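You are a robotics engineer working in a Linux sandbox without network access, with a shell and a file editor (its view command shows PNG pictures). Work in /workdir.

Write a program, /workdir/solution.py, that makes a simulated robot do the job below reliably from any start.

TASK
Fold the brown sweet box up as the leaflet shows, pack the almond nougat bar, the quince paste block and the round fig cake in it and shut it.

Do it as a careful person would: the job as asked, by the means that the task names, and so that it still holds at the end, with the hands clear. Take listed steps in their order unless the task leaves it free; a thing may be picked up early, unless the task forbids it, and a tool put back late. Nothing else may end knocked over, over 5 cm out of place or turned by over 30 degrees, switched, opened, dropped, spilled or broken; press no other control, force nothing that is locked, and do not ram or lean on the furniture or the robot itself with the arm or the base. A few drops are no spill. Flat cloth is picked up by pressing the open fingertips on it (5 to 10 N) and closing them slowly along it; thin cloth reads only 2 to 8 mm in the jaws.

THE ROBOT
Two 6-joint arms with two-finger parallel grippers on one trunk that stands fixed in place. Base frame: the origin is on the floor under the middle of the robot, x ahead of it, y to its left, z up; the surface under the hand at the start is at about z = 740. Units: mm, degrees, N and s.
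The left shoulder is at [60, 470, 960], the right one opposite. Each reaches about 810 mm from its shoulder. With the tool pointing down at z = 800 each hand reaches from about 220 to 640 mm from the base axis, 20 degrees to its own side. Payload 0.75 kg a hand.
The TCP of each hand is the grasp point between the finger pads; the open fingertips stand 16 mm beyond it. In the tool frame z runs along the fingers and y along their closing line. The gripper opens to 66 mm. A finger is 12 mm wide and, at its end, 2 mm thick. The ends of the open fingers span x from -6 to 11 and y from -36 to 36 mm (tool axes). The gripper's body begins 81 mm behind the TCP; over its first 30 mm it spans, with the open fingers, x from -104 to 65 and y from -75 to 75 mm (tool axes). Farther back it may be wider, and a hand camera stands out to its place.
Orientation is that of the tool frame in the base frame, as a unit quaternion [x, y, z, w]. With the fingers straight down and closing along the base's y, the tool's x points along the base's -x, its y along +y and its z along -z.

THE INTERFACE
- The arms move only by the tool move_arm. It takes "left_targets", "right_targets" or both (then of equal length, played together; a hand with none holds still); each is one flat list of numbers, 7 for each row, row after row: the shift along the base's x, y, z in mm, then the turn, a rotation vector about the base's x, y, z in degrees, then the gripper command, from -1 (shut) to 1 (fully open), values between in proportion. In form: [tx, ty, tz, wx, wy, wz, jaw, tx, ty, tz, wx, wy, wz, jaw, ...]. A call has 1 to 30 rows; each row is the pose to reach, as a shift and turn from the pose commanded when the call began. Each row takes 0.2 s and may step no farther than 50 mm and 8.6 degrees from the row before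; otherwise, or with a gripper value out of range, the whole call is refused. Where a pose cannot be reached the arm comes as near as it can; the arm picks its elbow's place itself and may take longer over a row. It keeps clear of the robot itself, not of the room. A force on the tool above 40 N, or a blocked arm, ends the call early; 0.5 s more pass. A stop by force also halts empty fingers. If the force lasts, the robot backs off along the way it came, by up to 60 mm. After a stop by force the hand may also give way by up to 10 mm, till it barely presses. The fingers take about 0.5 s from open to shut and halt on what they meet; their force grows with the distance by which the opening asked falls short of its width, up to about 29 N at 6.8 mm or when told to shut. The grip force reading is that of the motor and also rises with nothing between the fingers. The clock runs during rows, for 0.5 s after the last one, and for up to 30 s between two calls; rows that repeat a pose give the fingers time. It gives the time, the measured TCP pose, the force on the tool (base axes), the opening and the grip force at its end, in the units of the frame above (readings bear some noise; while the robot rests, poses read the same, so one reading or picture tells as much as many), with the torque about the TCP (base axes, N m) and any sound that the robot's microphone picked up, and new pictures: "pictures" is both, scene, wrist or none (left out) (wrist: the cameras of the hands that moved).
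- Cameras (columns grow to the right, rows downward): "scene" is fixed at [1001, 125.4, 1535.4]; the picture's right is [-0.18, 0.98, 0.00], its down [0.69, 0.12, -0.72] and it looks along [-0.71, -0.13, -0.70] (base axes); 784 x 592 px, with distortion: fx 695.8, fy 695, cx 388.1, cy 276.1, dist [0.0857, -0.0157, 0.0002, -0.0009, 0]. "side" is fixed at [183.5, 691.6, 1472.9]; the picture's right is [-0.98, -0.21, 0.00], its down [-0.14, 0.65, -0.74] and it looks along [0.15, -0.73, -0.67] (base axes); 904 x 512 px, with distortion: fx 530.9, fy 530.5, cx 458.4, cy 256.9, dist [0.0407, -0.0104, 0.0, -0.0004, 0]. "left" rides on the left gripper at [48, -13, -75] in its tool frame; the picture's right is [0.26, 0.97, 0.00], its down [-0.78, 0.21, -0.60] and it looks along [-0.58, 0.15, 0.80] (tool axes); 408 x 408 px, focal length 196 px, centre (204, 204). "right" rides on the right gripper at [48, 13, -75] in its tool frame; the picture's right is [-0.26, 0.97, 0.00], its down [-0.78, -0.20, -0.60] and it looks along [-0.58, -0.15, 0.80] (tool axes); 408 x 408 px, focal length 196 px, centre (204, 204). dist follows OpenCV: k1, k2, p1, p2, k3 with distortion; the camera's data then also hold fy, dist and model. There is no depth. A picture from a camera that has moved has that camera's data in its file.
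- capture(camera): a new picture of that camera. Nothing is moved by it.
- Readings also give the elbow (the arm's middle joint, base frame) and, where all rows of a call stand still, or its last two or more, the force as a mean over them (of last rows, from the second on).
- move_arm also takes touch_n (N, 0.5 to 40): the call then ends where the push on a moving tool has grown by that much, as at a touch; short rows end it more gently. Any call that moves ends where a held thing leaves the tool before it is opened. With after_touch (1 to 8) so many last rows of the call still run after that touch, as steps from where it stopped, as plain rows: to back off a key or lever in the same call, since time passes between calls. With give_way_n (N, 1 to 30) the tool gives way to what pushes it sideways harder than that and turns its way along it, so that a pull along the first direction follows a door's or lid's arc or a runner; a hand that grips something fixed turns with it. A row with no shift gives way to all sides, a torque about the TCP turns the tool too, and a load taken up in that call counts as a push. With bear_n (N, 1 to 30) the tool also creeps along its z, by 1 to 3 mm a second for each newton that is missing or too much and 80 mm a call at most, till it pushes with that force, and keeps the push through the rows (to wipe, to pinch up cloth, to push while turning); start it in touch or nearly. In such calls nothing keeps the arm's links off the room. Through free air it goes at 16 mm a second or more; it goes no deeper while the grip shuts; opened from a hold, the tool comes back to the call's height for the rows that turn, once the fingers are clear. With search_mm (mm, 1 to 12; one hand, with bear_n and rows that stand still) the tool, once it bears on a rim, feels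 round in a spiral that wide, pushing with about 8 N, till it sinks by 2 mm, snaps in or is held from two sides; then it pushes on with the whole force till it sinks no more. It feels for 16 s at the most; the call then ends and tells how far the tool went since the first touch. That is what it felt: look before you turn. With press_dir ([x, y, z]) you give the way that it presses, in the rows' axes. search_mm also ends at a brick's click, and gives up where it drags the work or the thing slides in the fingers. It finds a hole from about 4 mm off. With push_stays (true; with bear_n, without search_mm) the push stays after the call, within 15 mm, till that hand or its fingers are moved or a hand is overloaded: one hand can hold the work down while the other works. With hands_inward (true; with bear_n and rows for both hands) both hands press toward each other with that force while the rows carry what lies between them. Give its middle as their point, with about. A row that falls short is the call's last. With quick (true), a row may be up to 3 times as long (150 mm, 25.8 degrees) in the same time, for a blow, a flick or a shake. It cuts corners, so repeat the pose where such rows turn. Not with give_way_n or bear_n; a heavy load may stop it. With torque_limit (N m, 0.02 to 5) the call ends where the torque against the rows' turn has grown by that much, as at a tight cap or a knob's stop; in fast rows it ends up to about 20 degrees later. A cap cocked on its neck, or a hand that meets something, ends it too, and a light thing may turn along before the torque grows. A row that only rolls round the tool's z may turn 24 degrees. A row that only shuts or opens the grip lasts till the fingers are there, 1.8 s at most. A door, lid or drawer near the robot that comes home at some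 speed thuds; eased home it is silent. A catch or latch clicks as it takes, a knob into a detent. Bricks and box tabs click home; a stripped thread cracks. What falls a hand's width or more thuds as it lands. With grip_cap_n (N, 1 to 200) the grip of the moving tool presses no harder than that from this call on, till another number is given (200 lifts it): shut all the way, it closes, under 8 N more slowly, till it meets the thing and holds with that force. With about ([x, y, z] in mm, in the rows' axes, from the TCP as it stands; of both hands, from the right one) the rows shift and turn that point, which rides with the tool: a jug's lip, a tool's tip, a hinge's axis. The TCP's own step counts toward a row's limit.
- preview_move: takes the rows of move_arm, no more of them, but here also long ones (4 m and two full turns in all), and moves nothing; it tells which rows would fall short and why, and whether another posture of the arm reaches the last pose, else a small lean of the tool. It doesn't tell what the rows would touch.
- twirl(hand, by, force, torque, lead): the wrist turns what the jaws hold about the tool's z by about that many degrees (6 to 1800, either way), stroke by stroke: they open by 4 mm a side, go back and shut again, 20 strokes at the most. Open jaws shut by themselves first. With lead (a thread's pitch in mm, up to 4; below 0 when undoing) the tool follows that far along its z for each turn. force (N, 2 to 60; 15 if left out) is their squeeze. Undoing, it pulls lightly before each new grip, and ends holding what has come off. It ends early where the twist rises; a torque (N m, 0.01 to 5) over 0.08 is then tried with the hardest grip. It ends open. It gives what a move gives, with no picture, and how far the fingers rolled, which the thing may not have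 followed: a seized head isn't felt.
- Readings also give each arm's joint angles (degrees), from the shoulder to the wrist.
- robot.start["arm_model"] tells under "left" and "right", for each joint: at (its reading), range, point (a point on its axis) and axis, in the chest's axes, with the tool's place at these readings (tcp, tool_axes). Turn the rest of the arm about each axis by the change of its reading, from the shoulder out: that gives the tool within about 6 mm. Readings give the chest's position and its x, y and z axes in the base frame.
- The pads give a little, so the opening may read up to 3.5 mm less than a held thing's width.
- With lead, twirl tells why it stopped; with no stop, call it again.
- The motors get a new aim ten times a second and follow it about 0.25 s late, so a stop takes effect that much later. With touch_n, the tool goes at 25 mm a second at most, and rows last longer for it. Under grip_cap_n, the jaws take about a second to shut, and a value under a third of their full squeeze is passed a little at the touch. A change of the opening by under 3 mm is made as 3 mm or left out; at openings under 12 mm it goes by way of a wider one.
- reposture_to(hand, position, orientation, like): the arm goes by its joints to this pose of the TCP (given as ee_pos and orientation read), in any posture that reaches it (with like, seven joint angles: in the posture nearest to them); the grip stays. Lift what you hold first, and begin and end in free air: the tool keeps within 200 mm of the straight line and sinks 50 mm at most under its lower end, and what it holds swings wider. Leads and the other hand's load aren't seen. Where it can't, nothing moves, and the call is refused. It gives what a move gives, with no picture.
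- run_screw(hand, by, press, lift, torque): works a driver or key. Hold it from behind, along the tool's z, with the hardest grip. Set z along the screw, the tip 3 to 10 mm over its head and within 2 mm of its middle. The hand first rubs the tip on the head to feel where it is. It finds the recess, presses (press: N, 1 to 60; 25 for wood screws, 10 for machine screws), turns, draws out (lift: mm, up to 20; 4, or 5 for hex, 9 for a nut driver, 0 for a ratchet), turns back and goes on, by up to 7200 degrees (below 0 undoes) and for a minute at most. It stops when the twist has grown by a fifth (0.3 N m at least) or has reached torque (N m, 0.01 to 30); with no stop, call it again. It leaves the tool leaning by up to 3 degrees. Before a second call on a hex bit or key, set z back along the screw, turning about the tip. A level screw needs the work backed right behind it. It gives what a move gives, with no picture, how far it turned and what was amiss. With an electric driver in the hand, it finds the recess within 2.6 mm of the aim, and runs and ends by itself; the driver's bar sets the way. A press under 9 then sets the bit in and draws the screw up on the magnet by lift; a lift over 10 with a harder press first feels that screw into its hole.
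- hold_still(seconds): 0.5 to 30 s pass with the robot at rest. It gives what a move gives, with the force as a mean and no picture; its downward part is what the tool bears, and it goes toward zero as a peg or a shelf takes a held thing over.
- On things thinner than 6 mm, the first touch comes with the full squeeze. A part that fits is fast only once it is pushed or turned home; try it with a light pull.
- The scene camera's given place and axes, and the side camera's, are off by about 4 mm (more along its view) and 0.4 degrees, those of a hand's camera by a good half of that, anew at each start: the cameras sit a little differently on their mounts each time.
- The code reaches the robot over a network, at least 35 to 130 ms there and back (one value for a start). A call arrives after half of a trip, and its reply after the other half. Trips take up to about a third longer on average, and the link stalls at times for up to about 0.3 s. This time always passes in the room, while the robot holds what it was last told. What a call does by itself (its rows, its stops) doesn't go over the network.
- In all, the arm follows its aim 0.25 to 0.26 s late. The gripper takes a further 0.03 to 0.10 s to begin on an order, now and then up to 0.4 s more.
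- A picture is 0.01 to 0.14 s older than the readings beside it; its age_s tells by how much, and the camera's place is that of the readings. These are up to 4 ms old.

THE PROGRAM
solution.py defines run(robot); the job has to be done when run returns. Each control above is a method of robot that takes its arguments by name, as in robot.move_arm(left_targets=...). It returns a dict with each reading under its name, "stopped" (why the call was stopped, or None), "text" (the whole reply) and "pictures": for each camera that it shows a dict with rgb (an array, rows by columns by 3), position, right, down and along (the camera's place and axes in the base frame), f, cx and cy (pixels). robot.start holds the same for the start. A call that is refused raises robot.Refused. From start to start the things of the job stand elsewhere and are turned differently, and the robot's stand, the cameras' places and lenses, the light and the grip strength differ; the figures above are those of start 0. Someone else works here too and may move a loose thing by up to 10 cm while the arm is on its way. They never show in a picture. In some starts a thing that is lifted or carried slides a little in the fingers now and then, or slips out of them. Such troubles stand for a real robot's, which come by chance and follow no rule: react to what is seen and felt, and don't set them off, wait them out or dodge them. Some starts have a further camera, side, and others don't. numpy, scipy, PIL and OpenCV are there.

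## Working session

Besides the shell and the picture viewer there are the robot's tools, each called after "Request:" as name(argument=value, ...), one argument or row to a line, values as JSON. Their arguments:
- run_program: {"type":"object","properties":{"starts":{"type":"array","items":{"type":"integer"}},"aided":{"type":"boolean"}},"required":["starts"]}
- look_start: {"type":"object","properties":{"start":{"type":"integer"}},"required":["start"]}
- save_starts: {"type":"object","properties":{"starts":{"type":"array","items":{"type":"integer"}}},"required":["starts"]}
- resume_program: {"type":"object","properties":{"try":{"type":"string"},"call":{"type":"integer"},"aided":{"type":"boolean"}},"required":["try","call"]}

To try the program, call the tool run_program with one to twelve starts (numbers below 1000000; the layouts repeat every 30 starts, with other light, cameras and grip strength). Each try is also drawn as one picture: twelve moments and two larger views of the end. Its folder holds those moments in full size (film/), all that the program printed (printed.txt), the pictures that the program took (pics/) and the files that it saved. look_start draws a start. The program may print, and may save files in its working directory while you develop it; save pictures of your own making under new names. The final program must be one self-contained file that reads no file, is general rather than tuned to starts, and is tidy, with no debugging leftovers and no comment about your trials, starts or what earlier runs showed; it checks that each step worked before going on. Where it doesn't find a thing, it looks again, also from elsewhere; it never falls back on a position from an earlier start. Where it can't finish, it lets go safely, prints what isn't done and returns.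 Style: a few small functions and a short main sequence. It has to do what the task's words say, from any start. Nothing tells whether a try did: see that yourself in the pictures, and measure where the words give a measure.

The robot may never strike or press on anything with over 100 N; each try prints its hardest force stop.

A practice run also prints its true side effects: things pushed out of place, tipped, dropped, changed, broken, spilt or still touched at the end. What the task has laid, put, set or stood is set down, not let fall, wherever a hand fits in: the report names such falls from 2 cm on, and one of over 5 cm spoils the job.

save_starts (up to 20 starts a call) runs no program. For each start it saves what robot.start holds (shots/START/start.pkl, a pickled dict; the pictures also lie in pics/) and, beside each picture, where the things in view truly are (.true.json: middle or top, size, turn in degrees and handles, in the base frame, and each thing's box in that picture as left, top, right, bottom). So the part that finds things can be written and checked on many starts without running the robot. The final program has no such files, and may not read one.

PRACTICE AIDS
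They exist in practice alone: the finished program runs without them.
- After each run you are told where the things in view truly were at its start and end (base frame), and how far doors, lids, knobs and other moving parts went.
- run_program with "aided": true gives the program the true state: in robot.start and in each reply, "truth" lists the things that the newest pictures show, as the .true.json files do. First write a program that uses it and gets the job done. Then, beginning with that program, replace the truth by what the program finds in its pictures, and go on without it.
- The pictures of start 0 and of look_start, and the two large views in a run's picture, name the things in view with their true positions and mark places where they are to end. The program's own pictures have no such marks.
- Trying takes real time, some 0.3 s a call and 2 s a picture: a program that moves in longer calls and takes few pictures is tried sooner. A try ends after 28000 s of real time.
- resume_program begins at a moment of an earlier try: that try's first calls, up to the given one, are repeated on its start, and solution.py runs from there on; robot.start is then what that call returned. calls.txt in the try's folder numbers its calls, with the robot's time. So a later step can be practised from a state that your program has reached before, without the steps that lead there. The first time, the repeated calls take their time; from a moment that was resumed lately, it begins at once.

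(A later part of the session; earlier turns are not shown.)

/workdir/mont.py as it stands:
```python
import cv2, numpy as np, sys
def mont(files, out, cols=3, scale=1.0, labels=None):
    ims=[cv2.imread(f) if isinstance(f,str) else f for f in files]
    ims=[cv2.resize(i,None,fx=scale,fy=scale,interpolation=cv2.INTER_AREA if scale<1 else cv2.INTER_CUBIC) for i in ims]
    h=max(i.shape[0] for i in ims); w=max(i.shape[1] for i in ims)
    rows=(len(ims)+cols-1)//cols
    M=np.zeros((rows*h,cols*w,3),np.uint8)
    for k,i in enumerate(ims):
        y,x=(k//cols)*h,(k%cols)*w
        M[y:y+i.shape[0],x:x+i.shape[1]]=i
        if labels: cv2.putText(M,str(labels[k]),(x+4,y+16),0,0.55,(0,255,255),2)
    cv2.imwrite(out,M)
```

View /workdir/l1.png

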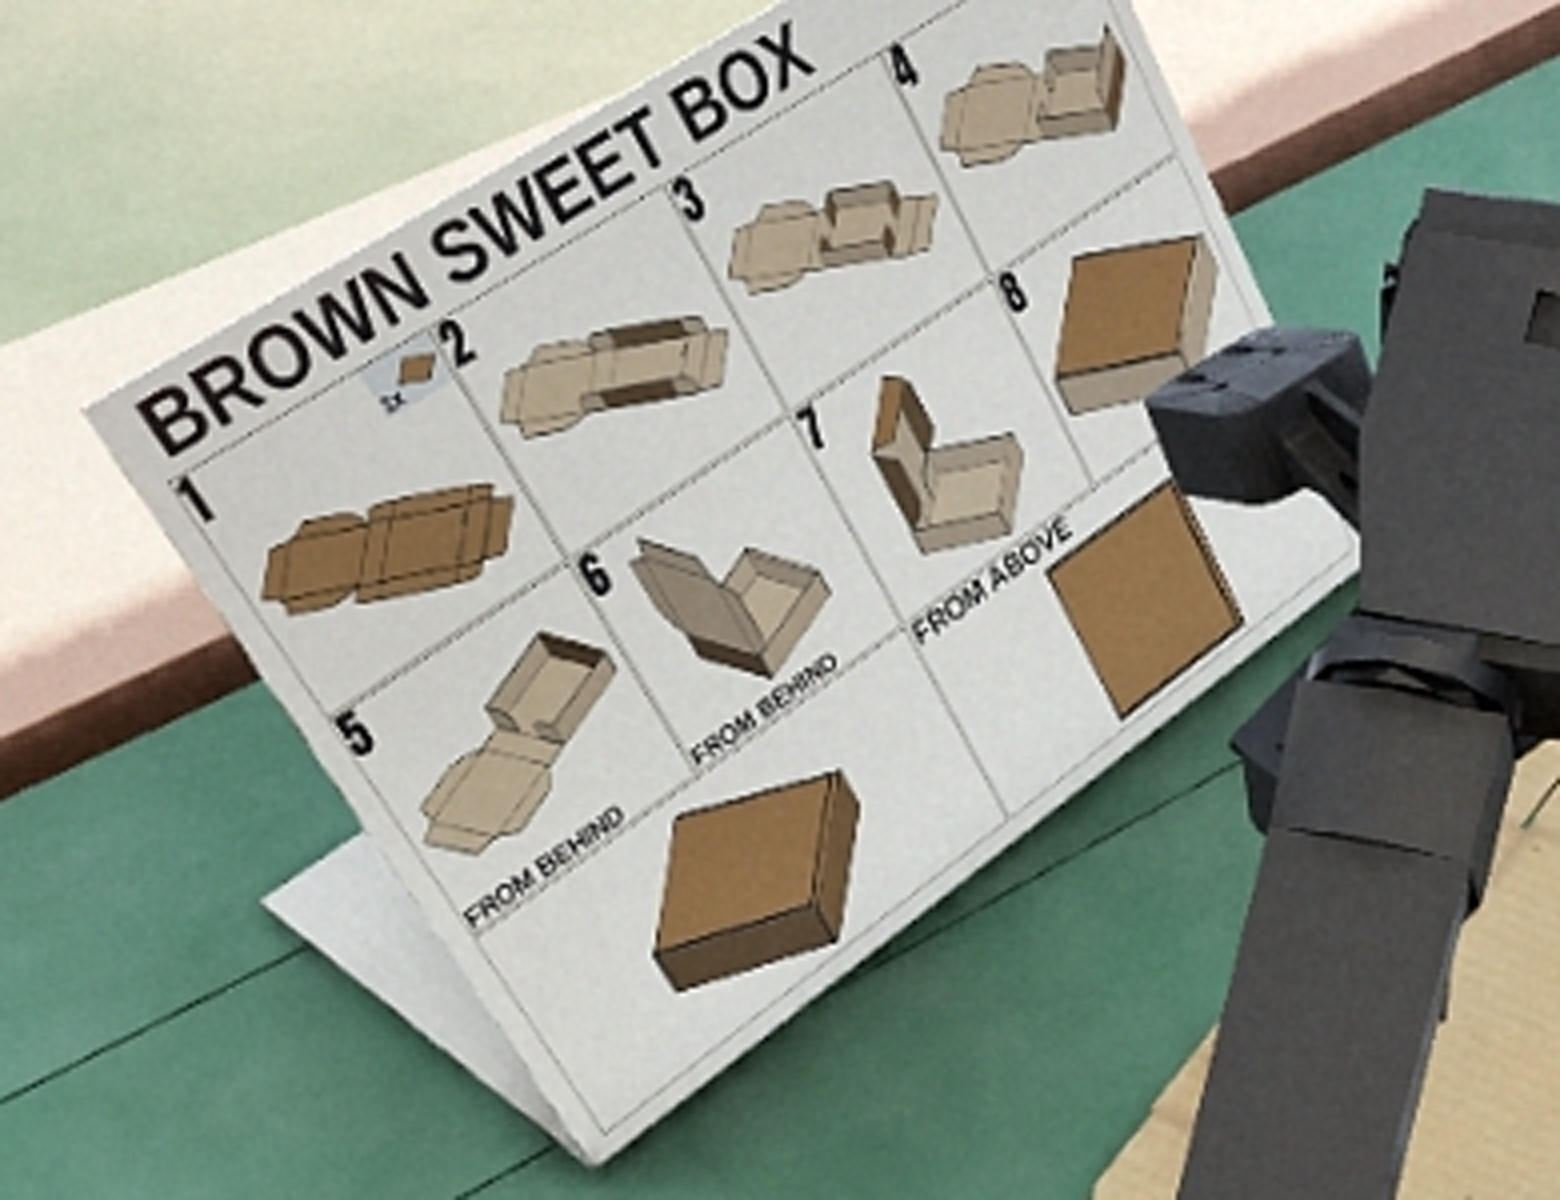

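View /workdir/m1.png

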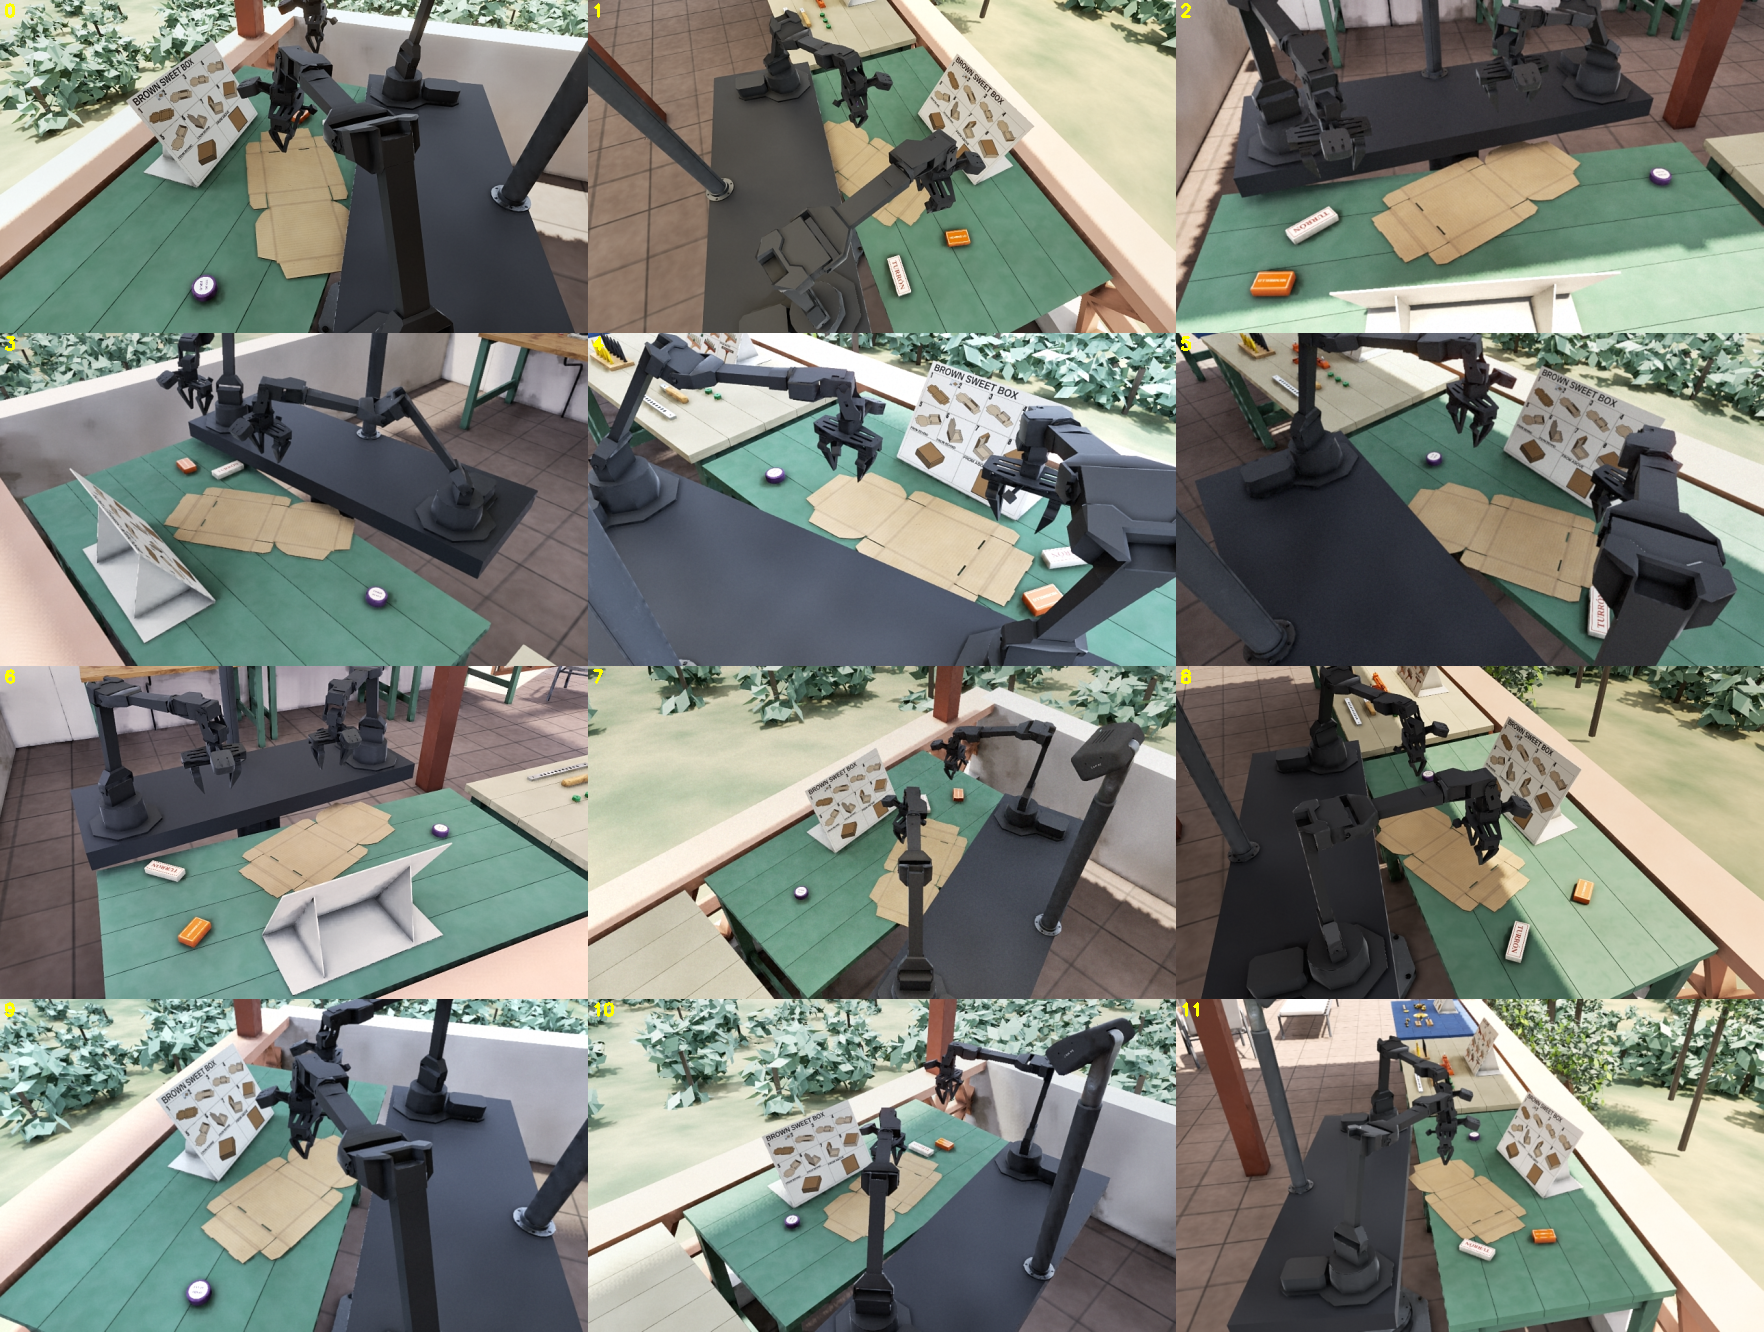

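```bash
cd /workdir; pip list 2>/dev/null | head -40; which gcc g++ cc; python3 -c "
import json,numpy as np,collections
acc=collections.defaultdict(list)
names=set()
for i in range(30):
    T={}
    for c in ['scene','side','left','right']:
        for t in json.load(open(f'shots/{i}/pics/000_{c}.true.json'))['things']: T[t['name']]=t
    names|=set(T)
    b=T['brown sweet box']; 
    v=np.array(T['brown sweet box lid flap']['centre'])-np.array(T['brown sweet box inner wall']['centre']) if 'brown sweet box inner wall' in T and 'brown sweet box lid flap' in T else None
    if v is None: continue
    a=np.arctan2(v[1],v[0])-np.pi/2
    R=np.array([[np.cos(a),-np.sin(a),0],[np.sin(a),np.cos(a),0],[0,0,1]])
    for n,t in T.items():
        if 'box' in n:
            for k in ['centre','pivot','top']:
                if k in t: acc[n,k].append(R.T@(np.array(t[k])-b['centre']))
            if 'handles' in t: acc[n,'h'].append(R.T@(np.array(t['handles'][0])-b['centre']))
            if 'axis' in t: acc[n,'axis'].append(R.T@np.array(t['axis'])); acc[n,'so'].append(t['shut_open']+[t['now']])
for k in sorted(acc): print(k,len(acc[k]),np.mean(acc[k],0).round(1),np.std(acc[k],0).round(1))
print(names)
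"
```

```text
('brown sweet box', 'centre') 7 [0. 0. 0.] [0. 0. 0.]
('brown sweet box back wall', 'axis') 7 [ 1. -0.  0.] [0. 0. 0.]
('brown sweet box back wall', 'centre') 7 [ -0.  123.3   0. ] [0.4 0.4 0. ]
('brown sweet box back wall', 'pivot') 7 [ 0.  96.7  0. ] [0.4 0.4 0. ]
('brown sweet box back wall', 'so') 7 [90.  0.  0.] [0. 0. 0.]
('brown sweet box front wall', 'axis') 5 [-1.  0.  0.] [0. 0. 0.]
('brown sweet box front wall', 'centre') 5 [   0.  -123.3    0. ] [0.4 0.3 0. ]
('brown sweet box front wall', 'pivot') 5 [ -0.1 -96.4   0. ] [0.4 0.3 0. ]
('brown sweet box front wall', 'so') 5 [90.  0.  0.] [0. 0. 0.]
('brown sweet box inner wall', 'axis') 7 [-1.  0.  0.] [0. 0. 0.]
('brown sweet box inner wall', 'centre') 7 [-1.000e-01 -1.826e+02  0.000e+00] [0.3 0.3 0. ]
('brown sweet box inner wall', 'h') 7 [  -0.3 -200.7    0. ] [0.4 0.4 0. ]
('brown sweet box inner wall', 'pivot') 7 [-1.000e-01 -1.566e+02  0.000e+00] [0.5 0.3 0. ]
('brown sweet box inner wall', 'so') 7 [90.  0.  0.] [0. 0. 0.]
('brown sweet box inside', 'top') 7 [-0.1  1.7  2. ] [0.2 0.4 0. ]
('brown sweet box left back ear', 'axis') 7 [ 1. -0.  0.] [0. 0. 0.]
('brown sweet box left back ear', 'centre') 7 [-117.9  122.4    0. ] [0.5 0.3 0. ]
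('brown sweet box left back ear', 'h') 7 [-107.4  145.3    0. ] [0.3 0.6 0. ]
('brown sweet box left back ear', 'pivot') 7 [-119.    93.3    0. ] [0.3 0.3 0. ]
('brown sweet box left back ear', 'so') 7 [90.  0.  0.] [0. 0. 0.]
('brown sweet box left front ear', 'axis') 6 [-1.  0.  0.] [0. 0. 0.]
('brown sweet box left front ear', 'centre') 6 [-117.9 -122.7    0. ] [0.4 0.4 0. ]
('brown sweet box left front ear', 'h') 6 [-107.4 -145.3    0. ] [0.4 0.5 0. ]
('brown sweet box left front ear', 'pivot') 6 [-118.8  -93.3    0. ] [0.2 0.3 0. ]
('brown sweet box left front ear', 'so') 6 [90.  0.  0.] [0. 0. 0.]
('brown sweet box left lid wing', 'axis') 7 [0. 1. 0.] [0. 0. 0.]
('brown sweet box left lid wing', 'centre') 7 [-107.7  244.8    0. ] [0.5 0.4 0. ]
('brown sweet box left lid wing', 'h') 7 [-123.9  257.1    0. ] [0.4 0.5 0. ]
('brown sweet box left lid wing', 'pivot') 7 [-86.9 241.4   0. ] [0.4 0.5 0. ]
('brown sweet box left lid wing', 'so') 7 [90.  0.  0.] [0. 0. 0.]
('brown sweet box left side', 'axis') 6 [0. 1. 0.] [0. 0. 0.]
('brown sweet box left side', 'centre') 6 [-1.183e+02 -1.000e-01  0.000e+00] [0.2 0.3 0. ]
('brown sweet box left side', 'pivot') 6 [-91.6   0.1   0. ] [0.4 0.5 0. ]
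('brown sweet box left side', 'so') 6 [90.  0.  0.] [0. 0. 0.]
('brown sweet box lid', 'axis') 7 [ 1. -0.  0.] [0. 0. 0.]
('brown sweet box lid', 'centre') 7 [-1.000e-01  2.413e+02  0.000e+00] [0.4 0.2 0. ]
('brown sweet box lid', 'pivot') 7 [  0.  149.7   0. ] [0.4 0.4 0. ]
('brown sweet box lid', 'so') 7 [90.  0.  0.] [0. 0. 0.]
('brown sweet box lid flap', 'axis') 7 [ 1. -0.  0.] [0. 0. 0.]
('brown sweet box lid flap', 'centre') 7 [-1.000e-01  3.546e+02  0.000e+00] [0.3 0.3 0. ]
('brown sweet box lid flap', 'h') 7 [3.000e-01 3.695e+02 0.000e+00] [0.4 0.4 0. ]
('brown sweet box lid flap', 'pivot') 7 [  0.  332.7   0. ] [0.5 0.3 0. ]
('brown sweet box lid flap', 'so') 7 [90.  0.  0.] [0. 0. 0.]
('brown sweet box right back ear', 'axis') 5 [ 1. -0.  0.] [0. 0. 0.]
('brown sweet box right back ear', 'centre') 5 [118.  122.5   0. ] [0.5 0.3 0. ]
('brown sweet box right back ear', 'h') 5 [113.6 145.    0. ] [0.3 0.3 0. ]
('brown sweet box right back ear', 'pivot') 5 [119.1  92.9   0. ] [0.3 0.5 0. ]
('brown sweet box right back ear', 'so') 5 [90.  0.  0.] [0. 0. 0.]
('brown sweet box right front ear', 'axis') 1 [-1. -0.  0.] [0. 0. 0.]
('brown sweet box right front ear', 'centre') 1 [ 117.9 -122.2    0. ] [0. 0. 0.]
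('brown sweet box right front ear', 'h') 1 [ 114.6 -145.1    0. ] [0. 0. 0.]
('brown sweet box right front ear', 'pivot') 1 [118.7 -92.2   0. ] [0. 0. 0.]
('brown sweet box right front ear', 'so') 1 [90.  0.  0.] [0. 0. 0.]
('brown sweet box right lid wing', 'axis') 5 [-0. -1.  0.] [0. 0. 0.]
('brown sweet box right lid wing', 'centre') 5 [108.  244.5   0. ] [0.5 0.5 0. ]
('brown sweet box right lid wing', 'h') 5 [124.2 256.7   0. ] [0.3 0.3 0. ]
('brown sweet box right lid wing', 'pivot') 5 [ 87.2 241.2   0. ] [0.6 0.1 0. ]
('brown sweet box right lid wing', 'so') 5 [90.  0.  0.] [0. 0. 0.]
('brown sweet box right side', 'axis') 1 [-0. -1.  0.] [0. 0. 0.]
('brown sweet box right side', 'centre') 1 [1.181e+02 1.000e-01 0.000e+00] [0. 0. 0.]
('brown sweet box right side', 'pivot') 1 [91.2 -0.1  0. ] [0. 0. 0.]
('brown sweet box right side', 'so') 1 [90.  0.  0.] [0. 0. 0.]
('brown sweet box wall top', 'axis') 6 [-1.  0.  0.] [0. 0. 0.]
('brown sweet box wall top', 'centre') 6 [   0.2 -153.5    0. ] [0.6 0.2 0. ]
('brown sweet box wall top', 'pivot') 6 [ 1.000e-01 -1.496e+02  0.000e+00] [0.3 0.4 0. ]
('brown sweet box wall top', 'so') 6 [90.  0.  0.] [0. 0. 0.]
{'brown sweet box inside', 'round fig cake', 'brown sweet box lid', 'brown sweet box right lid wing', 'brown sweet box left lid wing', 'brown sweet box', 'brown sweet box left front ear', 'brown sweet box left side', 'brown sweet box back wall', 'brown sweet box front wall', 'brown sweet box wall top', 'almond nougat bar', 'brown sweet box left back ear', 'brown sweet box inner wall', 'brown sweet box right front ear', 'brown sweet box right back ear', 'brown sweet box right side', 'quince paste block', 'brown sweet box lid flap'}which: no gcc in (/usr/local/sbin:/usr/local/bin:/usr/sbin:/usr/bin:/sbin:/bin)
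which: no g++ in (/usr/local/sbin:/usr/local/bin:/usr/sbin:/usr/bin:/sbin:/bin)
which: no cc in (/usr/local/sbin:/usr/local/bin:/usr/sbin:/usr/bin:/sbin:/bin)
```

```bash
cd /workdir; cat > solution.py <<'E'
import numpy as np, os, time, pickle
from scipy.spatial.transform import Rotation as Rot
def run(robot):
    print(os.getcwd(), os.listdir('.'), os.path.exists('/workdir/mont.py'))
    print([m for m in dir(robot) if not m.startswith('_')])
    s=robot.start
    cmd={h:(np.array(s[h+'_ee_pos']),Rot.from_quat(s[h+'_orientation'])) for h in ('left','right')}
    def go(h,p,R,jaw=1,pics=None,step=30,**k):
        p0,R0=cmd[h]; d=np.array(p,float)-p0; w=(R*R0.inv()).as_rotvec(degrees=True)
        n=int(max(np.linalg.norm(d)/step,np.linalg.norm(w)/7))+1
        rows=[x for i in range(1,n+1) for x in [*(d*i/n),*(w*i/n),jaw]]
        if pics: k['pictures']=pics
        t=time.time()
        r=robot.move_arm(**{h+'_targets':rows},**k)
        cmd[h]=(np.array(p,float),R)
        print('dt',time.time()-t,'err',np.array(r[h+'_ee_pos'])-p,(Rot.from_quat(r[h+'_orientation'])*R.inv()).as_rotvec(degrees=True),r['stopped'])
        return r
    down=Rot.from_quat([0,1,0,0])
    r=go('left',[350,350,1000],down,pics='both')
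    print(r['text']); print(r.keys())
    r=go('right',[400,-100,950],down,pics='wrist')
    for p,a in [([560,-90,930],-35),([600,-90,900],-35),([600,-150,960],-35),([600,0,900],-35)]:
        r=go('right',p,Rot.from_euler('y',a,degrees=True)*down,pics='wrist')
    for p,a in [([370,-90,900],25),([370,-200,850],25),([330,0,850],25),([300,130,880],25)]:
        r=go('right',p,Rot.from_euler('y',a,degrees=True)*down,pics='wrist')
    print(r['text'])
    print(r.get('truth'))
    t=time.time(); c=robot.capture(camera='scene'); print(time.time()-t, c.keys(), c['text'][:300])
E
```

```text
(no output)
```

Request:
run_program(
  starts=[0],
  aided=true,
)

```text
start 0: the program ran to its end; ended at 19 s after 11 calls; force stops 0; side effects: none; picture: runs/003_start0/film.png
truly, at the start (base frame, mm): brown sweet box middle [370.0, -94.0, 741.0], turned 21.0 degrees; almond nougat bar middle [261.0, -377.0, 750.0], turned -141.0 degrees; brown sweet box inside top [369.0, -93.0, 743.0], turned 21.0 degrees; quince paste block middle [409.0, -382.0, 751.0], turned -111.0 degrees; round fig cake middle [471.0, 348.0, 751.0], turned 112.0 degrees; brown sweet box back wall middle [325.0, 21.0, 741.0], turned to -0.0 degrees (shut 90.0, open 0.0); brown sweet box right back ear middle [435.0, 63.0, 741.0], turned to 0.0 degrees (shut 90.0, open 0.0); brown sweet box lid middle [282.0, 131.0, 741.0], turned to 0.0 degrees (shut 90.0, open 0.0); brown sweet box right lid wing middle [381.0, 173.0, 741.0], turned to 0.0 degrees (shut 90.0, open 0.0); brown sweet box left back ear middle [215.0, -23.0, 741.0], turned to 0.0 degrees (shut 90.0, open 0.0); brown sweet box left lid wing middle [180.0, 95.0, 741.0], turned to 0.0 degrees (shut 90.0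, open 0.0); brown sweet box right side middle [480.0, -51.0, 741.0], turned to 0.0 degrees (shut 90.0, open 0.0); brown sweet box lid flap middle [241.0, 236.0, 741.0], turned to 0.0 degrees (shut 90.0, open 0.0); brown sweet box left front ear middle [304.0, -251.0, 741.0], turned to -0.0 degrees (shut 90.0, open 0.0); brown sweet box inner wall middle [436.0, -264.0, 741.0], turned to -0.0 degrees (shut 90.0, open 0.0); brown sweet box left side middle [260.0, -137.0, 741.0], turned to 0.0 degrees (shut 90.0, open 0.0)
truly, at the end (base frame, mm): brown sweet box middle [370.0, -94.0, 741.0], turned 21.0 degrees; almond nougat bar middle [261.0, -377.0, 750.0], turned -141.0 degrees; brown sweet box inside top [369.0, -93.0, 743.0], turned 21.0 degrees; quince paste block middle [409.0, -382.0, 751.0], turned -111.0 degrees; round fig cake middle [471.0, 348.0, 751.0], turned 112.0 degrees; brown sweet box back wall middle [325.0, 21.0, 741.0], turned to -0.0 degrees (shut 90.0, open 0.0); brown sweet box left back ear middle [215.0, -23.0, 741.0], turned to 0.0 degrees (shut 90.0, open 0.0); brown sweet box lid middle [282.0, 131.0, 741.0], turned to 0.0 degrees (shut 90.0, open 0.0); brown sweet box right back ear middle [435.0, 63.0, 741.0], turned to 0.0 degrees (shut 90.0, open 0.0); brown sweet box left lid wing middle [180.0, 95.0, 741.0], turned to 0.0 degrees (shut 90.0, open 0.0); brown sweet box left side middle [260.0, -137.0, 741.0], turned to 0.0 degrees (shut 90.0, open 0.0); brown sweet box right lid wing middle [381.0, 173.0, 741.0], turned to 0.0 degrees (shut 90.0, open 0.0); brown sweet box right side middle [480.0, -51.0, 741.0], turned to 0.0 degrees (shut 90.0, open 0.0); brown sweet box lid flap middle [241.0, 236.0, 741.0], turned to 0.0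 degrees (shut 90.0, open 0.0); brown sweet box front wall middle [414.0, -209.0, 741.0], turned to -0.0 degrees (shut 90.0, open 0.0); brown sweet box left front ear middle [304.0, -251.0, 741.0], turned to -0.0 degrees (shut 90.0, open 0.0)
truly, parts that move: brown sweet box back wall turns from 90 (shut) to 0 (open) degrees: -0 at the start, -0 to -0 on the way, -0 at the end; brown sweet box right back ear turns from 90 (shut) to 0 (open) degrees: 0 at the start, 0 to 0 on the way, 0 at the end; brown sweet box lid turns from 90 (shut) to 0 (open) degrees: 0 at the start, 0 to 0 on the way, 0 at the end; brown sweet box right lid wing turns from 90 (shut) to 0 (open) degrees: 0 at the start, 0 to 0 on the way, 0 at the end; brown sweet box left back ear turns from 90 (shut) to 0 (open) degrees: 0 at the start, 0 to 0 on the way, 0 at the end; brown sweet box left lid wing turns from 90 (shut) to 0 (open) degrees: 0 at the start, 0 to 0 on the way, 0 at the end; brown sweet box right side turns from 90 (shut) to 0 (open) degrees: 0 at the start, 0 to 0 on the way, 0 at the end; brown sweet box lid flap turns from 90 (shut) to 0 (open) degrees: 0 at the start, 0 to 0 on the way, 0 at the end
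entre': [471.0, 348.0, 751.0], 'size': [54.0, 54.0, 22.0], 'yaw': 112.0, 'tilt': 0, 'foot_top_z': [740.0, 762.0]}, {'name': 'brown sweet box back wall', 'centre': [325.0, 21.0, 741.0], 'moves': 'turns', 'axis': [0.93, 0.36, 0.0], 'pivot': [335.0, -4.0, 741.0], 'now': -0.0, 'shut_open': [90.0, 0.0]}, {'name': 'brown sweet box left back ear', 'centre': [215.0, -23.0, 741.0], 'handles': [[217.0, 2.0, 741.0]], 'moves': 'turns', 'axis': [0.93, 0.36, 0.0], 'pivot': [225.0, -50.0, 741.0], 'now': 0.0, 'shut_open': [90.0, 0.0]}, {'name': 'brown sweet box lid', 'centre': [282.0, 131.0, 741.0], 'moves': 'turns', 'axis': [0.93, 0.36, 0.0], 'pivot': [315.0, 45.0, 741.0], 'now': 0.0, 'shut_open': [90.0, 0.0]}, {'name': 'brown sweet box right back ear', 'centre': [435.0, 63.0, 741.0], 'handles': [[423.0, 82.0, 741.0]], 'moves': 'turns', 'axis': [0.93, 0.36, 0.0], 'pivot': [447.0, 36.0, 741.0], 'now': 0.0, 'shut_open': [90.0, 0.0]}, {'name': 'brown sweet box left side', 'centre': [260.0, -137.0, 741.0], 'moves': 'turns', 'axis': [-0.36, 0.93, 0.0], 'pivot': [284.0, -127.0, 741.0], 'now': 0.0, 'shut_open': [90.0, 0.0]}, {'name': 'brown sweet box left lid wing', 'centre': [180.0, 95.0, 741.0], 'handles': [[161.0, 101.0, 741.0]], 'moves': 'turns', 'axis': [-0.36, 0.93, 0.0], 'pivot': [201.0, 99.0, 741.0], 'now': 0.0, 'shut_open': [90.0, 0.0]}, {'name': 'brown sweet box right lid wing', 'centre': [381.0, 173.0, 741.0], 'handles': [[392.0, 190.0, 741.0]], 'moves': 'turns', 'axis': [0.36, -0.93, 0.0], 'pivot': [363.0, 162.0, 741.0], 'now': 0.0, 'shut_open': [90.0, 0.0]}, {'name': 'brown sweet box right side', 'centre': [480.0, -51.0, 741.0], 'moves': 'turns', 'axis': [0.36, -0.93, 0.0], 'pivot': [455.0, -61.0, 741.0], 'now': 0.0, 'shut_open': [90.0, 0.0]}, {'name': 'brown sweet box lid flap',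 'centre': [241.0, 236.0, 741.0], 'handles': [[236.0, 250.0, 741.0]], 'moves': 'turns', 'axis': [0.93, 0.36, 0.0], 'pivot': [249.0, 216.0, 741.0], 'now': 0.0, 'shut_open': [90.0, 0.0]}, {'name': 'brown sweet box front wall', 'centre': [414.0, -209.0, 741.0], 'moves': 'turns', 'axis': [-0.93, -0.36, 0.0], 'pivot': [405.0, -184.0, 741.0], 'now': -0.0, 'shut_open': [90.0, 0.0]}, {'name': 'brown sweet box left front ear', 'centre': [304.0, -251.0, 741.0], 'handles': [[322.0, -268.0, 741.0]], 'moves': 'turns', 'axis': [-0.93, -0.36, 0.0], 'pivot': [293.0, -224.0, 741.0], 'now': -0.0, 'shut_open': [90.0, 0.0]}]
1.2100486755371094 dict_keys(['stopped', 'text', 'taken', 'truth', 'pictures']) taken
```

```bash
cd /workdir; ls runs/003_start0 runs/003_start0/pics; cut -c1-400 runs/003_start0/printed.txt | head -70; cat runs/003_start0/calls.txt | cut -c1-200; python3 -c "
from mont import *
import glob
f=sorted(glob.glob('runs/003_start0/pics/*right.png'))
mont(f,'m1.png',4,1.15,[x[-13:] for x in f])"
```

```text
runs/003_start0:
calls.txt
film
film.png
pics
printed.txt
solution.py

runs/003_start0/pics:
000_left.json
000_left.png
000_right.json
000_right.png
000_scene.json
000_scene.png
000_side.json
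000_side.png
001_left.json
001_left.png
001_scene.json
001_scene.png
002_right.json
002_right.png
003_right.json
003_right.png
004_right.json
004_right.png
006_right.json
006_right.png
007_right.json
007_right.png
008_right.json
008_right.png
010_right.json
010_right.png
011_right.json
011_right.png
012_right.json
012_right.png
014_scene.json
014_scene.png
/workdir/runs/003_start0 ['.link', 'solution.py', 'printed.txt', 'pics'] True
['Refused', 'start']
dt 4.9223809242248535 err [ 2.7 -1.1  5.3] [-0.57294825  0.4583586   0.34376895] None
time_s: 2.6
left_ee_pos: [352.7, 348.9, 1005.3]
left_orientation: [-0.003, 1.0, -0.005, -0.004]
left_ft_force: [2.7, -1.0, 0.1]
left_ft_torque: [-0.01, 0.0, 0.03]
left_grip_width: 65.9
left_finger_force: 0.1
left_joint angles: [22.0, -6.8, 0.0, 108.4, 0.7, 78.7, 22.1]
left_elbow: [82.1, 460.9, 1264.9]
right_ee_pos: [350.8, -359.8, 1032.7]
right_orientation: [-0.002, 1.0, -0.003, -0.009]
right_ft_force: [-0.8, -0.7, -1.0]
right_ft_torque: [0.05, -0.02, 0.02]
right_grip_width: 65.9
right_finger_force: 0.1
right_joint angles: [20.7, -8.1, 0.0, 104.4, 0.1, 84.8, 20.5]
right_elbow: [76.1, -464.2, 1264.9]
left joints allow a turn about the tool's z of: [190.0, -150.0]
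chest position: [0.0, 0.2, 959.9]
chest axes: [[1.0, 0.0, 0.0], [0.0, 1.0, 0.0], [0.0, 0.0, 1.0]]
dict_keys(['stopped', 'text', 'time_s', 'left_ee_pos', 'left_orientation', 'left_ft_force', 'left_ft_torque', 'left_grip_width', 'left_finger_force', 'left_joint angles', 'left_elbow', 'right_ee_pos', 'right_orientation', 'right_ft_force', 'right_ft_torque', 'right_grip_width', 'right_finger_force', 'right_joint angles', 'right_elbow', "left joints allow a turn about the tool's z of", 'chest posit
dt 3.380859851837158 err [-3.3 -5.2 -3.4] [-0.45836364  0.          0.11459091] None
dt 1.84187650680542 err [-6.5  0.6 -9.1] [-0.89701657  0.92090366  0.55831552] None
dt 1.2476837635040283 err [-5.2 -0.7 -8.2] [-0.86884395  0.30562412  0.08670057] None
dt 1.6356990337371826 err [  0.2  -0.6 -20.8] [-1.19670557  1.03049747 -0.01672604] None
dt 2.2239480018615723 err [  1.  -61.2   8.8] [-1.09304323  0.55858262 -0.34463521] None
dt 3.7802951335906982 err [ -0.9 -52.3  11.2] [-1.14395583 -0.04185499  0.13619397] None
dt 1.7896740436553955 err [ -4.1 -52.9  16.2] [-0.65875438  0.54247771 -0.32357355] None
dt 1.9284193515777588 err [ -3.2 -56.9  18.5] [-0.69608219 -0.4022847   0.03693914] None
dt 1.5602049827575684 err [  12.9 -110.5    1. ] [-1.13090834 -0.40227545 -0.33616299] None
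time_s: 18.6
left_ee_pos: [352.0, 349.0, 1004.7]
left_orientation: [0.0, 1.0, -0.006, -0.004]
left_ft_force: [3.3, -2.1, 0.6]
left_ft_torque: [0.01, 0.08, 0.03]
left_grip_width: 65.9
left_finger_force: 0.0
left_joint angles: [22.0, -7.0, 0.0, 108.6, 0.9, 78.5, 21.7]
left_elbow: [80.9, 461.7, 1264.9]
right_ee_pos: [312.9, 19.5, 881.0]
right_orientation: [0.005, 0.977, -0.009, -0.213]
right_ft_force: [-2.2, -2.1, 0.6]
right_ft_torque: [0.02, -0.04, 0.02]
right_grip_width: 65.9
right_finger_force: 0.1
right_joint angles: [55.7, 66.8, 0.0, 15.8, 21.1, 111.4, 61.5]
right_elbow: [229.0, -223.0, 1024.0]
right hand out of reach, approached as far as the arm can: row 4 (row 4: joint 2 at its end (1 is at the shoulder); short by 30.0 mm and 0.0 degrees)
right joints allow a turn about the tool's z of: [110.0, -230.0]
chest position: [0.0, 0.2, 959.9]
chest axes: [[1.0, 0.0, 0.0], [0.0, 1.0, 0.0], [0.0, 0.0, 1.0]]
[{'name': 'brown sweet box', 'centre': [370.0, -94.0, 741.0], 'size': [183.0, 193.0, 3.0], 'yaw': 21.0, 'tilt': 0, 'foot_top_z': [740.0, 743.0]}, {'name': 'almond nougat bar', 'centre': [261.0, -377.0, 750.0], 'size': [115.0, 42.0, 20.0], 'yaw': -141.0, 'tilt': 0, 'foot_top_z': [740.0, 760.0]}, {'name': 'brown sweet box inside', 'top': [369.0, -93.0, 743.0], 'size': [156.0, 156.0], 'yaw': 21.0}, {
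1.2100486755371094 dict_keys(['stopped', 'text', 'taken', 'truth', 'pictures']) taken
1 2.6 s move_arm
2 5.3 s move_arm
3 7.1 s move_arm
4 8.2 s move_arm
5 9.4 s move_arm
6 10.8 s move_arm
7 13.3 s move_arm
8 15.0 s move_arm
9 17.0 s move_arm
10 18.6 s move_arm
11 18.7 s capture
```

View /workdir/m1.png

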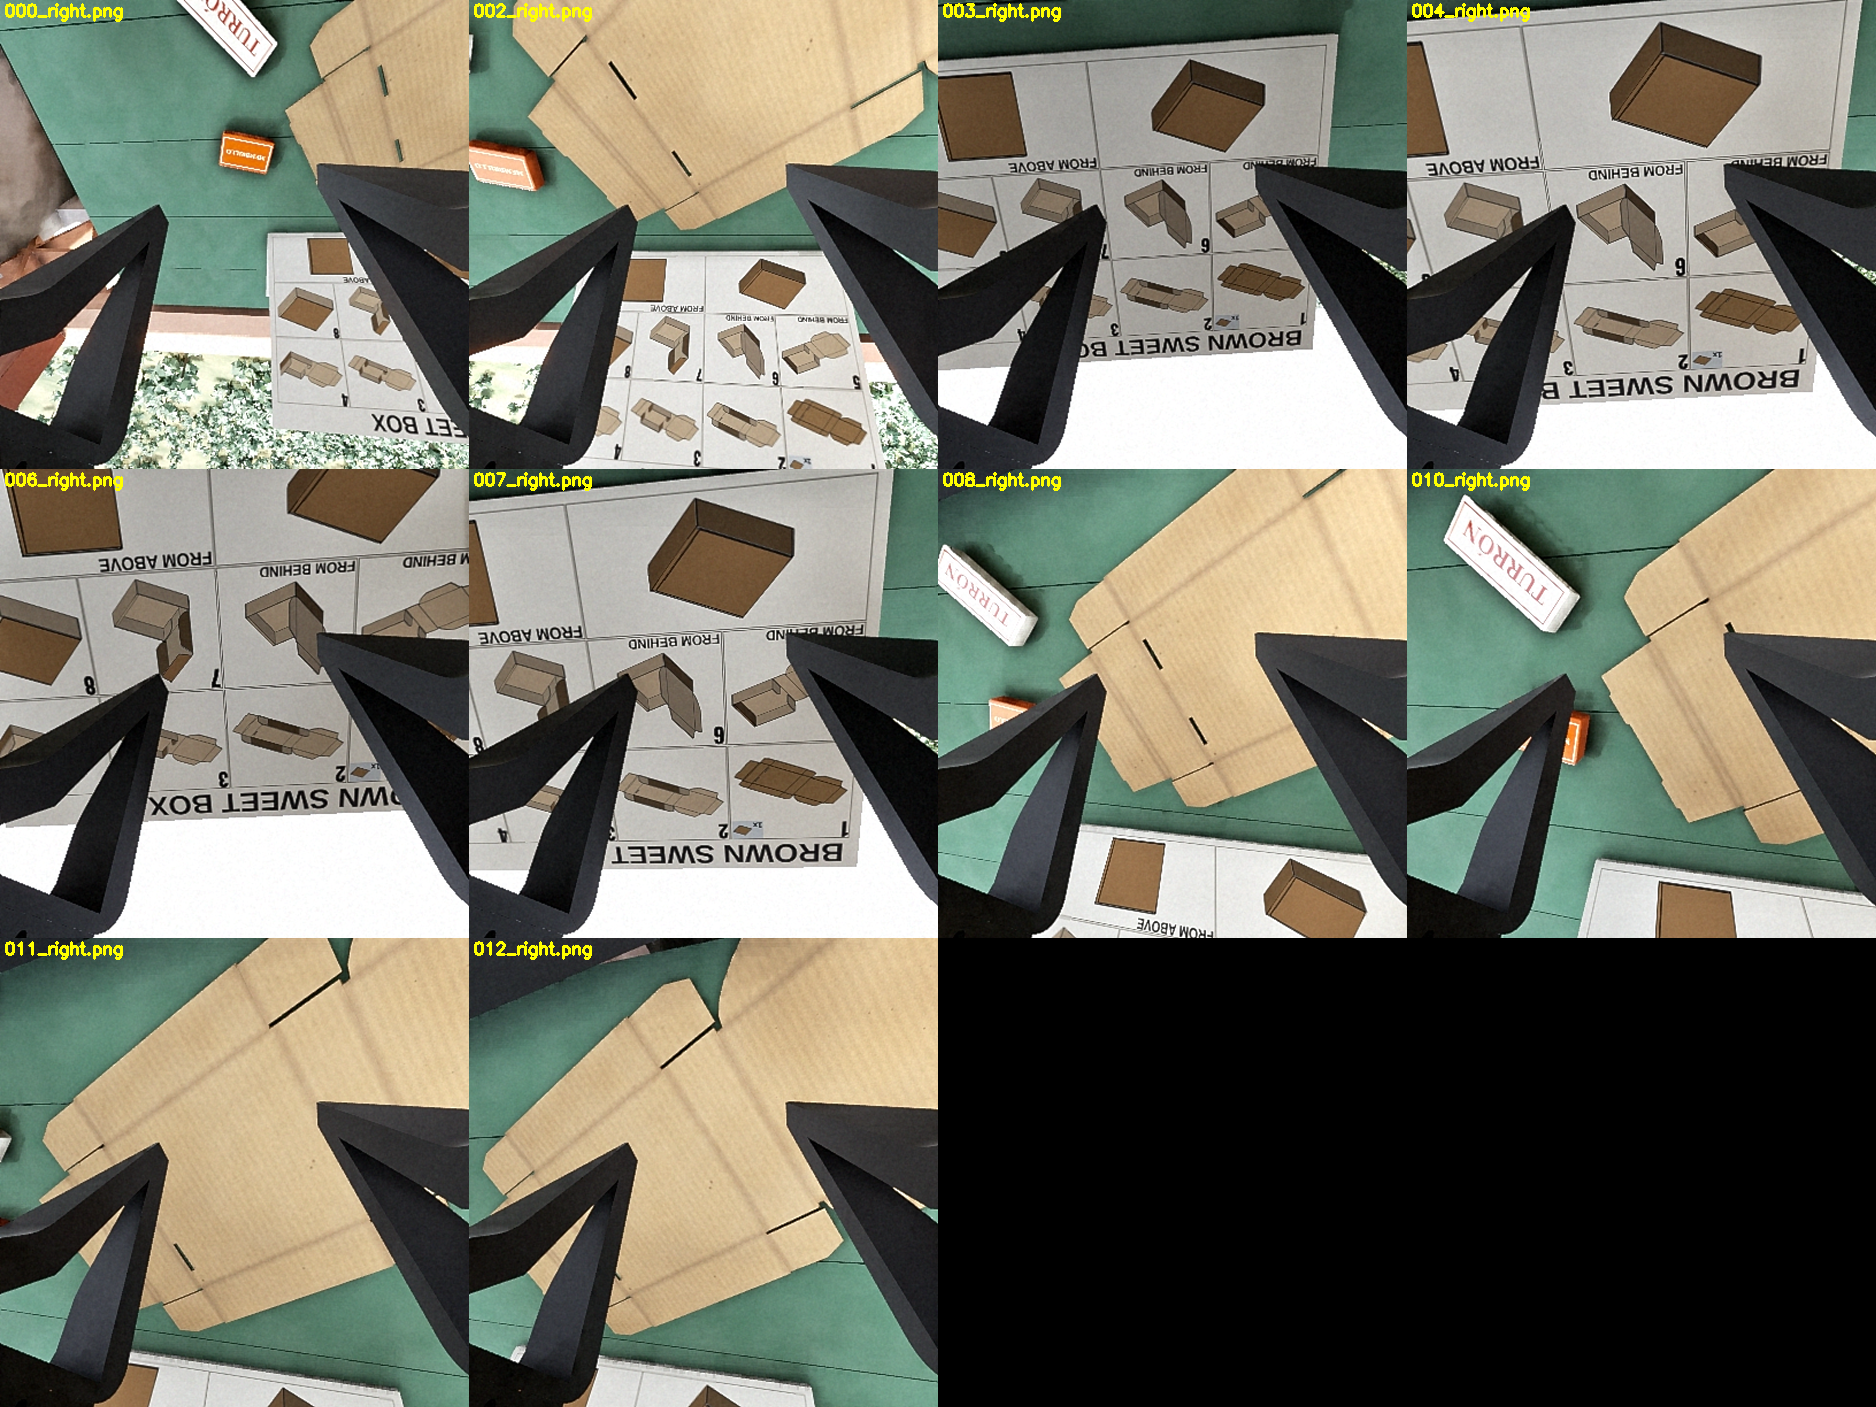

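```bash
mkdir -p /workdir/dev; cd /workdir; mv mont.py dev/; rm -f m1.png m2.png l1.png; cat > dev/util.py <<'E'
import numpy as np, cv2, json, pickle, glob
from scipy.spatial.transform import Rotation as Rot
from mont import mont
def loadcam(png):
    c=json.load(open(png[:-4]+'.json')); c['rgb']=cv2.imread(png)[:,:,::-1].copy(); return c
def proj(c,P):
    R=np.array([c['right'],c['down'],c['along']]); q=(np.asarray(P,float)-c['position'])@R.T
    x,y=q[...,0]/q[...,2],q[...,1]/q[...,2]
    if 'dist' in c:
        k1,k2,p1,p2,k3=c['dist']; r=x*x+y*y; f=1+k1*r+k2*r*r+k3*r**3
        x,y=x*f+2*p1*x*y+p2*(r+2*x*x),y*f+p1*(r+2*y*y)+2*p2*x*y
    return np.stack([c['f']*x+c['cx'],c.get('fy',c['f'])*y+c['cy']],-1)
def truth(i):
    T={}
    for c in ['scene','side','left','right']:
        for t in json.load(open(f'/workdir/shots/{i}/pics/000_{c}.true.json'))['things']: T[t['name'].replace('brown sweet box ','')]=t
    return T
def rz(a):
    a=np.radians(a); return np.array([[np.cos(a),-np.sin(a),0],[np.sin(a),np.cos(a),0],[0,0,1]])
def rect(c,o,yaw,x0,x1,y0,y1,s,z=743):
    X,Y=np.meshgrid(np.arange(x0,x1,1/s),np.arange(y1,y0,-1/s))
    P=np.stack([X,Y,0*X],-1)@rz(yaw).T+[o[0],o[1],z]
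    uv=proj(c,P).astype(np.float32)
    return cv2.remap(c['rgb'],uv[...,0],uv[...,1],cv2.INTER_CUBIC)[:,:,::-1].copy()
E
cd dev; python3 -c "
from util import *
ims=[]
for i in [27,5,21]:
    T=truth(i); b=T['brown sweet box']; c=loadcam(f'../shots/{i}/pics/000_scene.png')
    im=rect(c,b['centre'],b['yaw'],-160,160,-230,400,2)
    ims.append(im)
mont(ims,'../m1.png',3)
"
```

```text
(no output)
```

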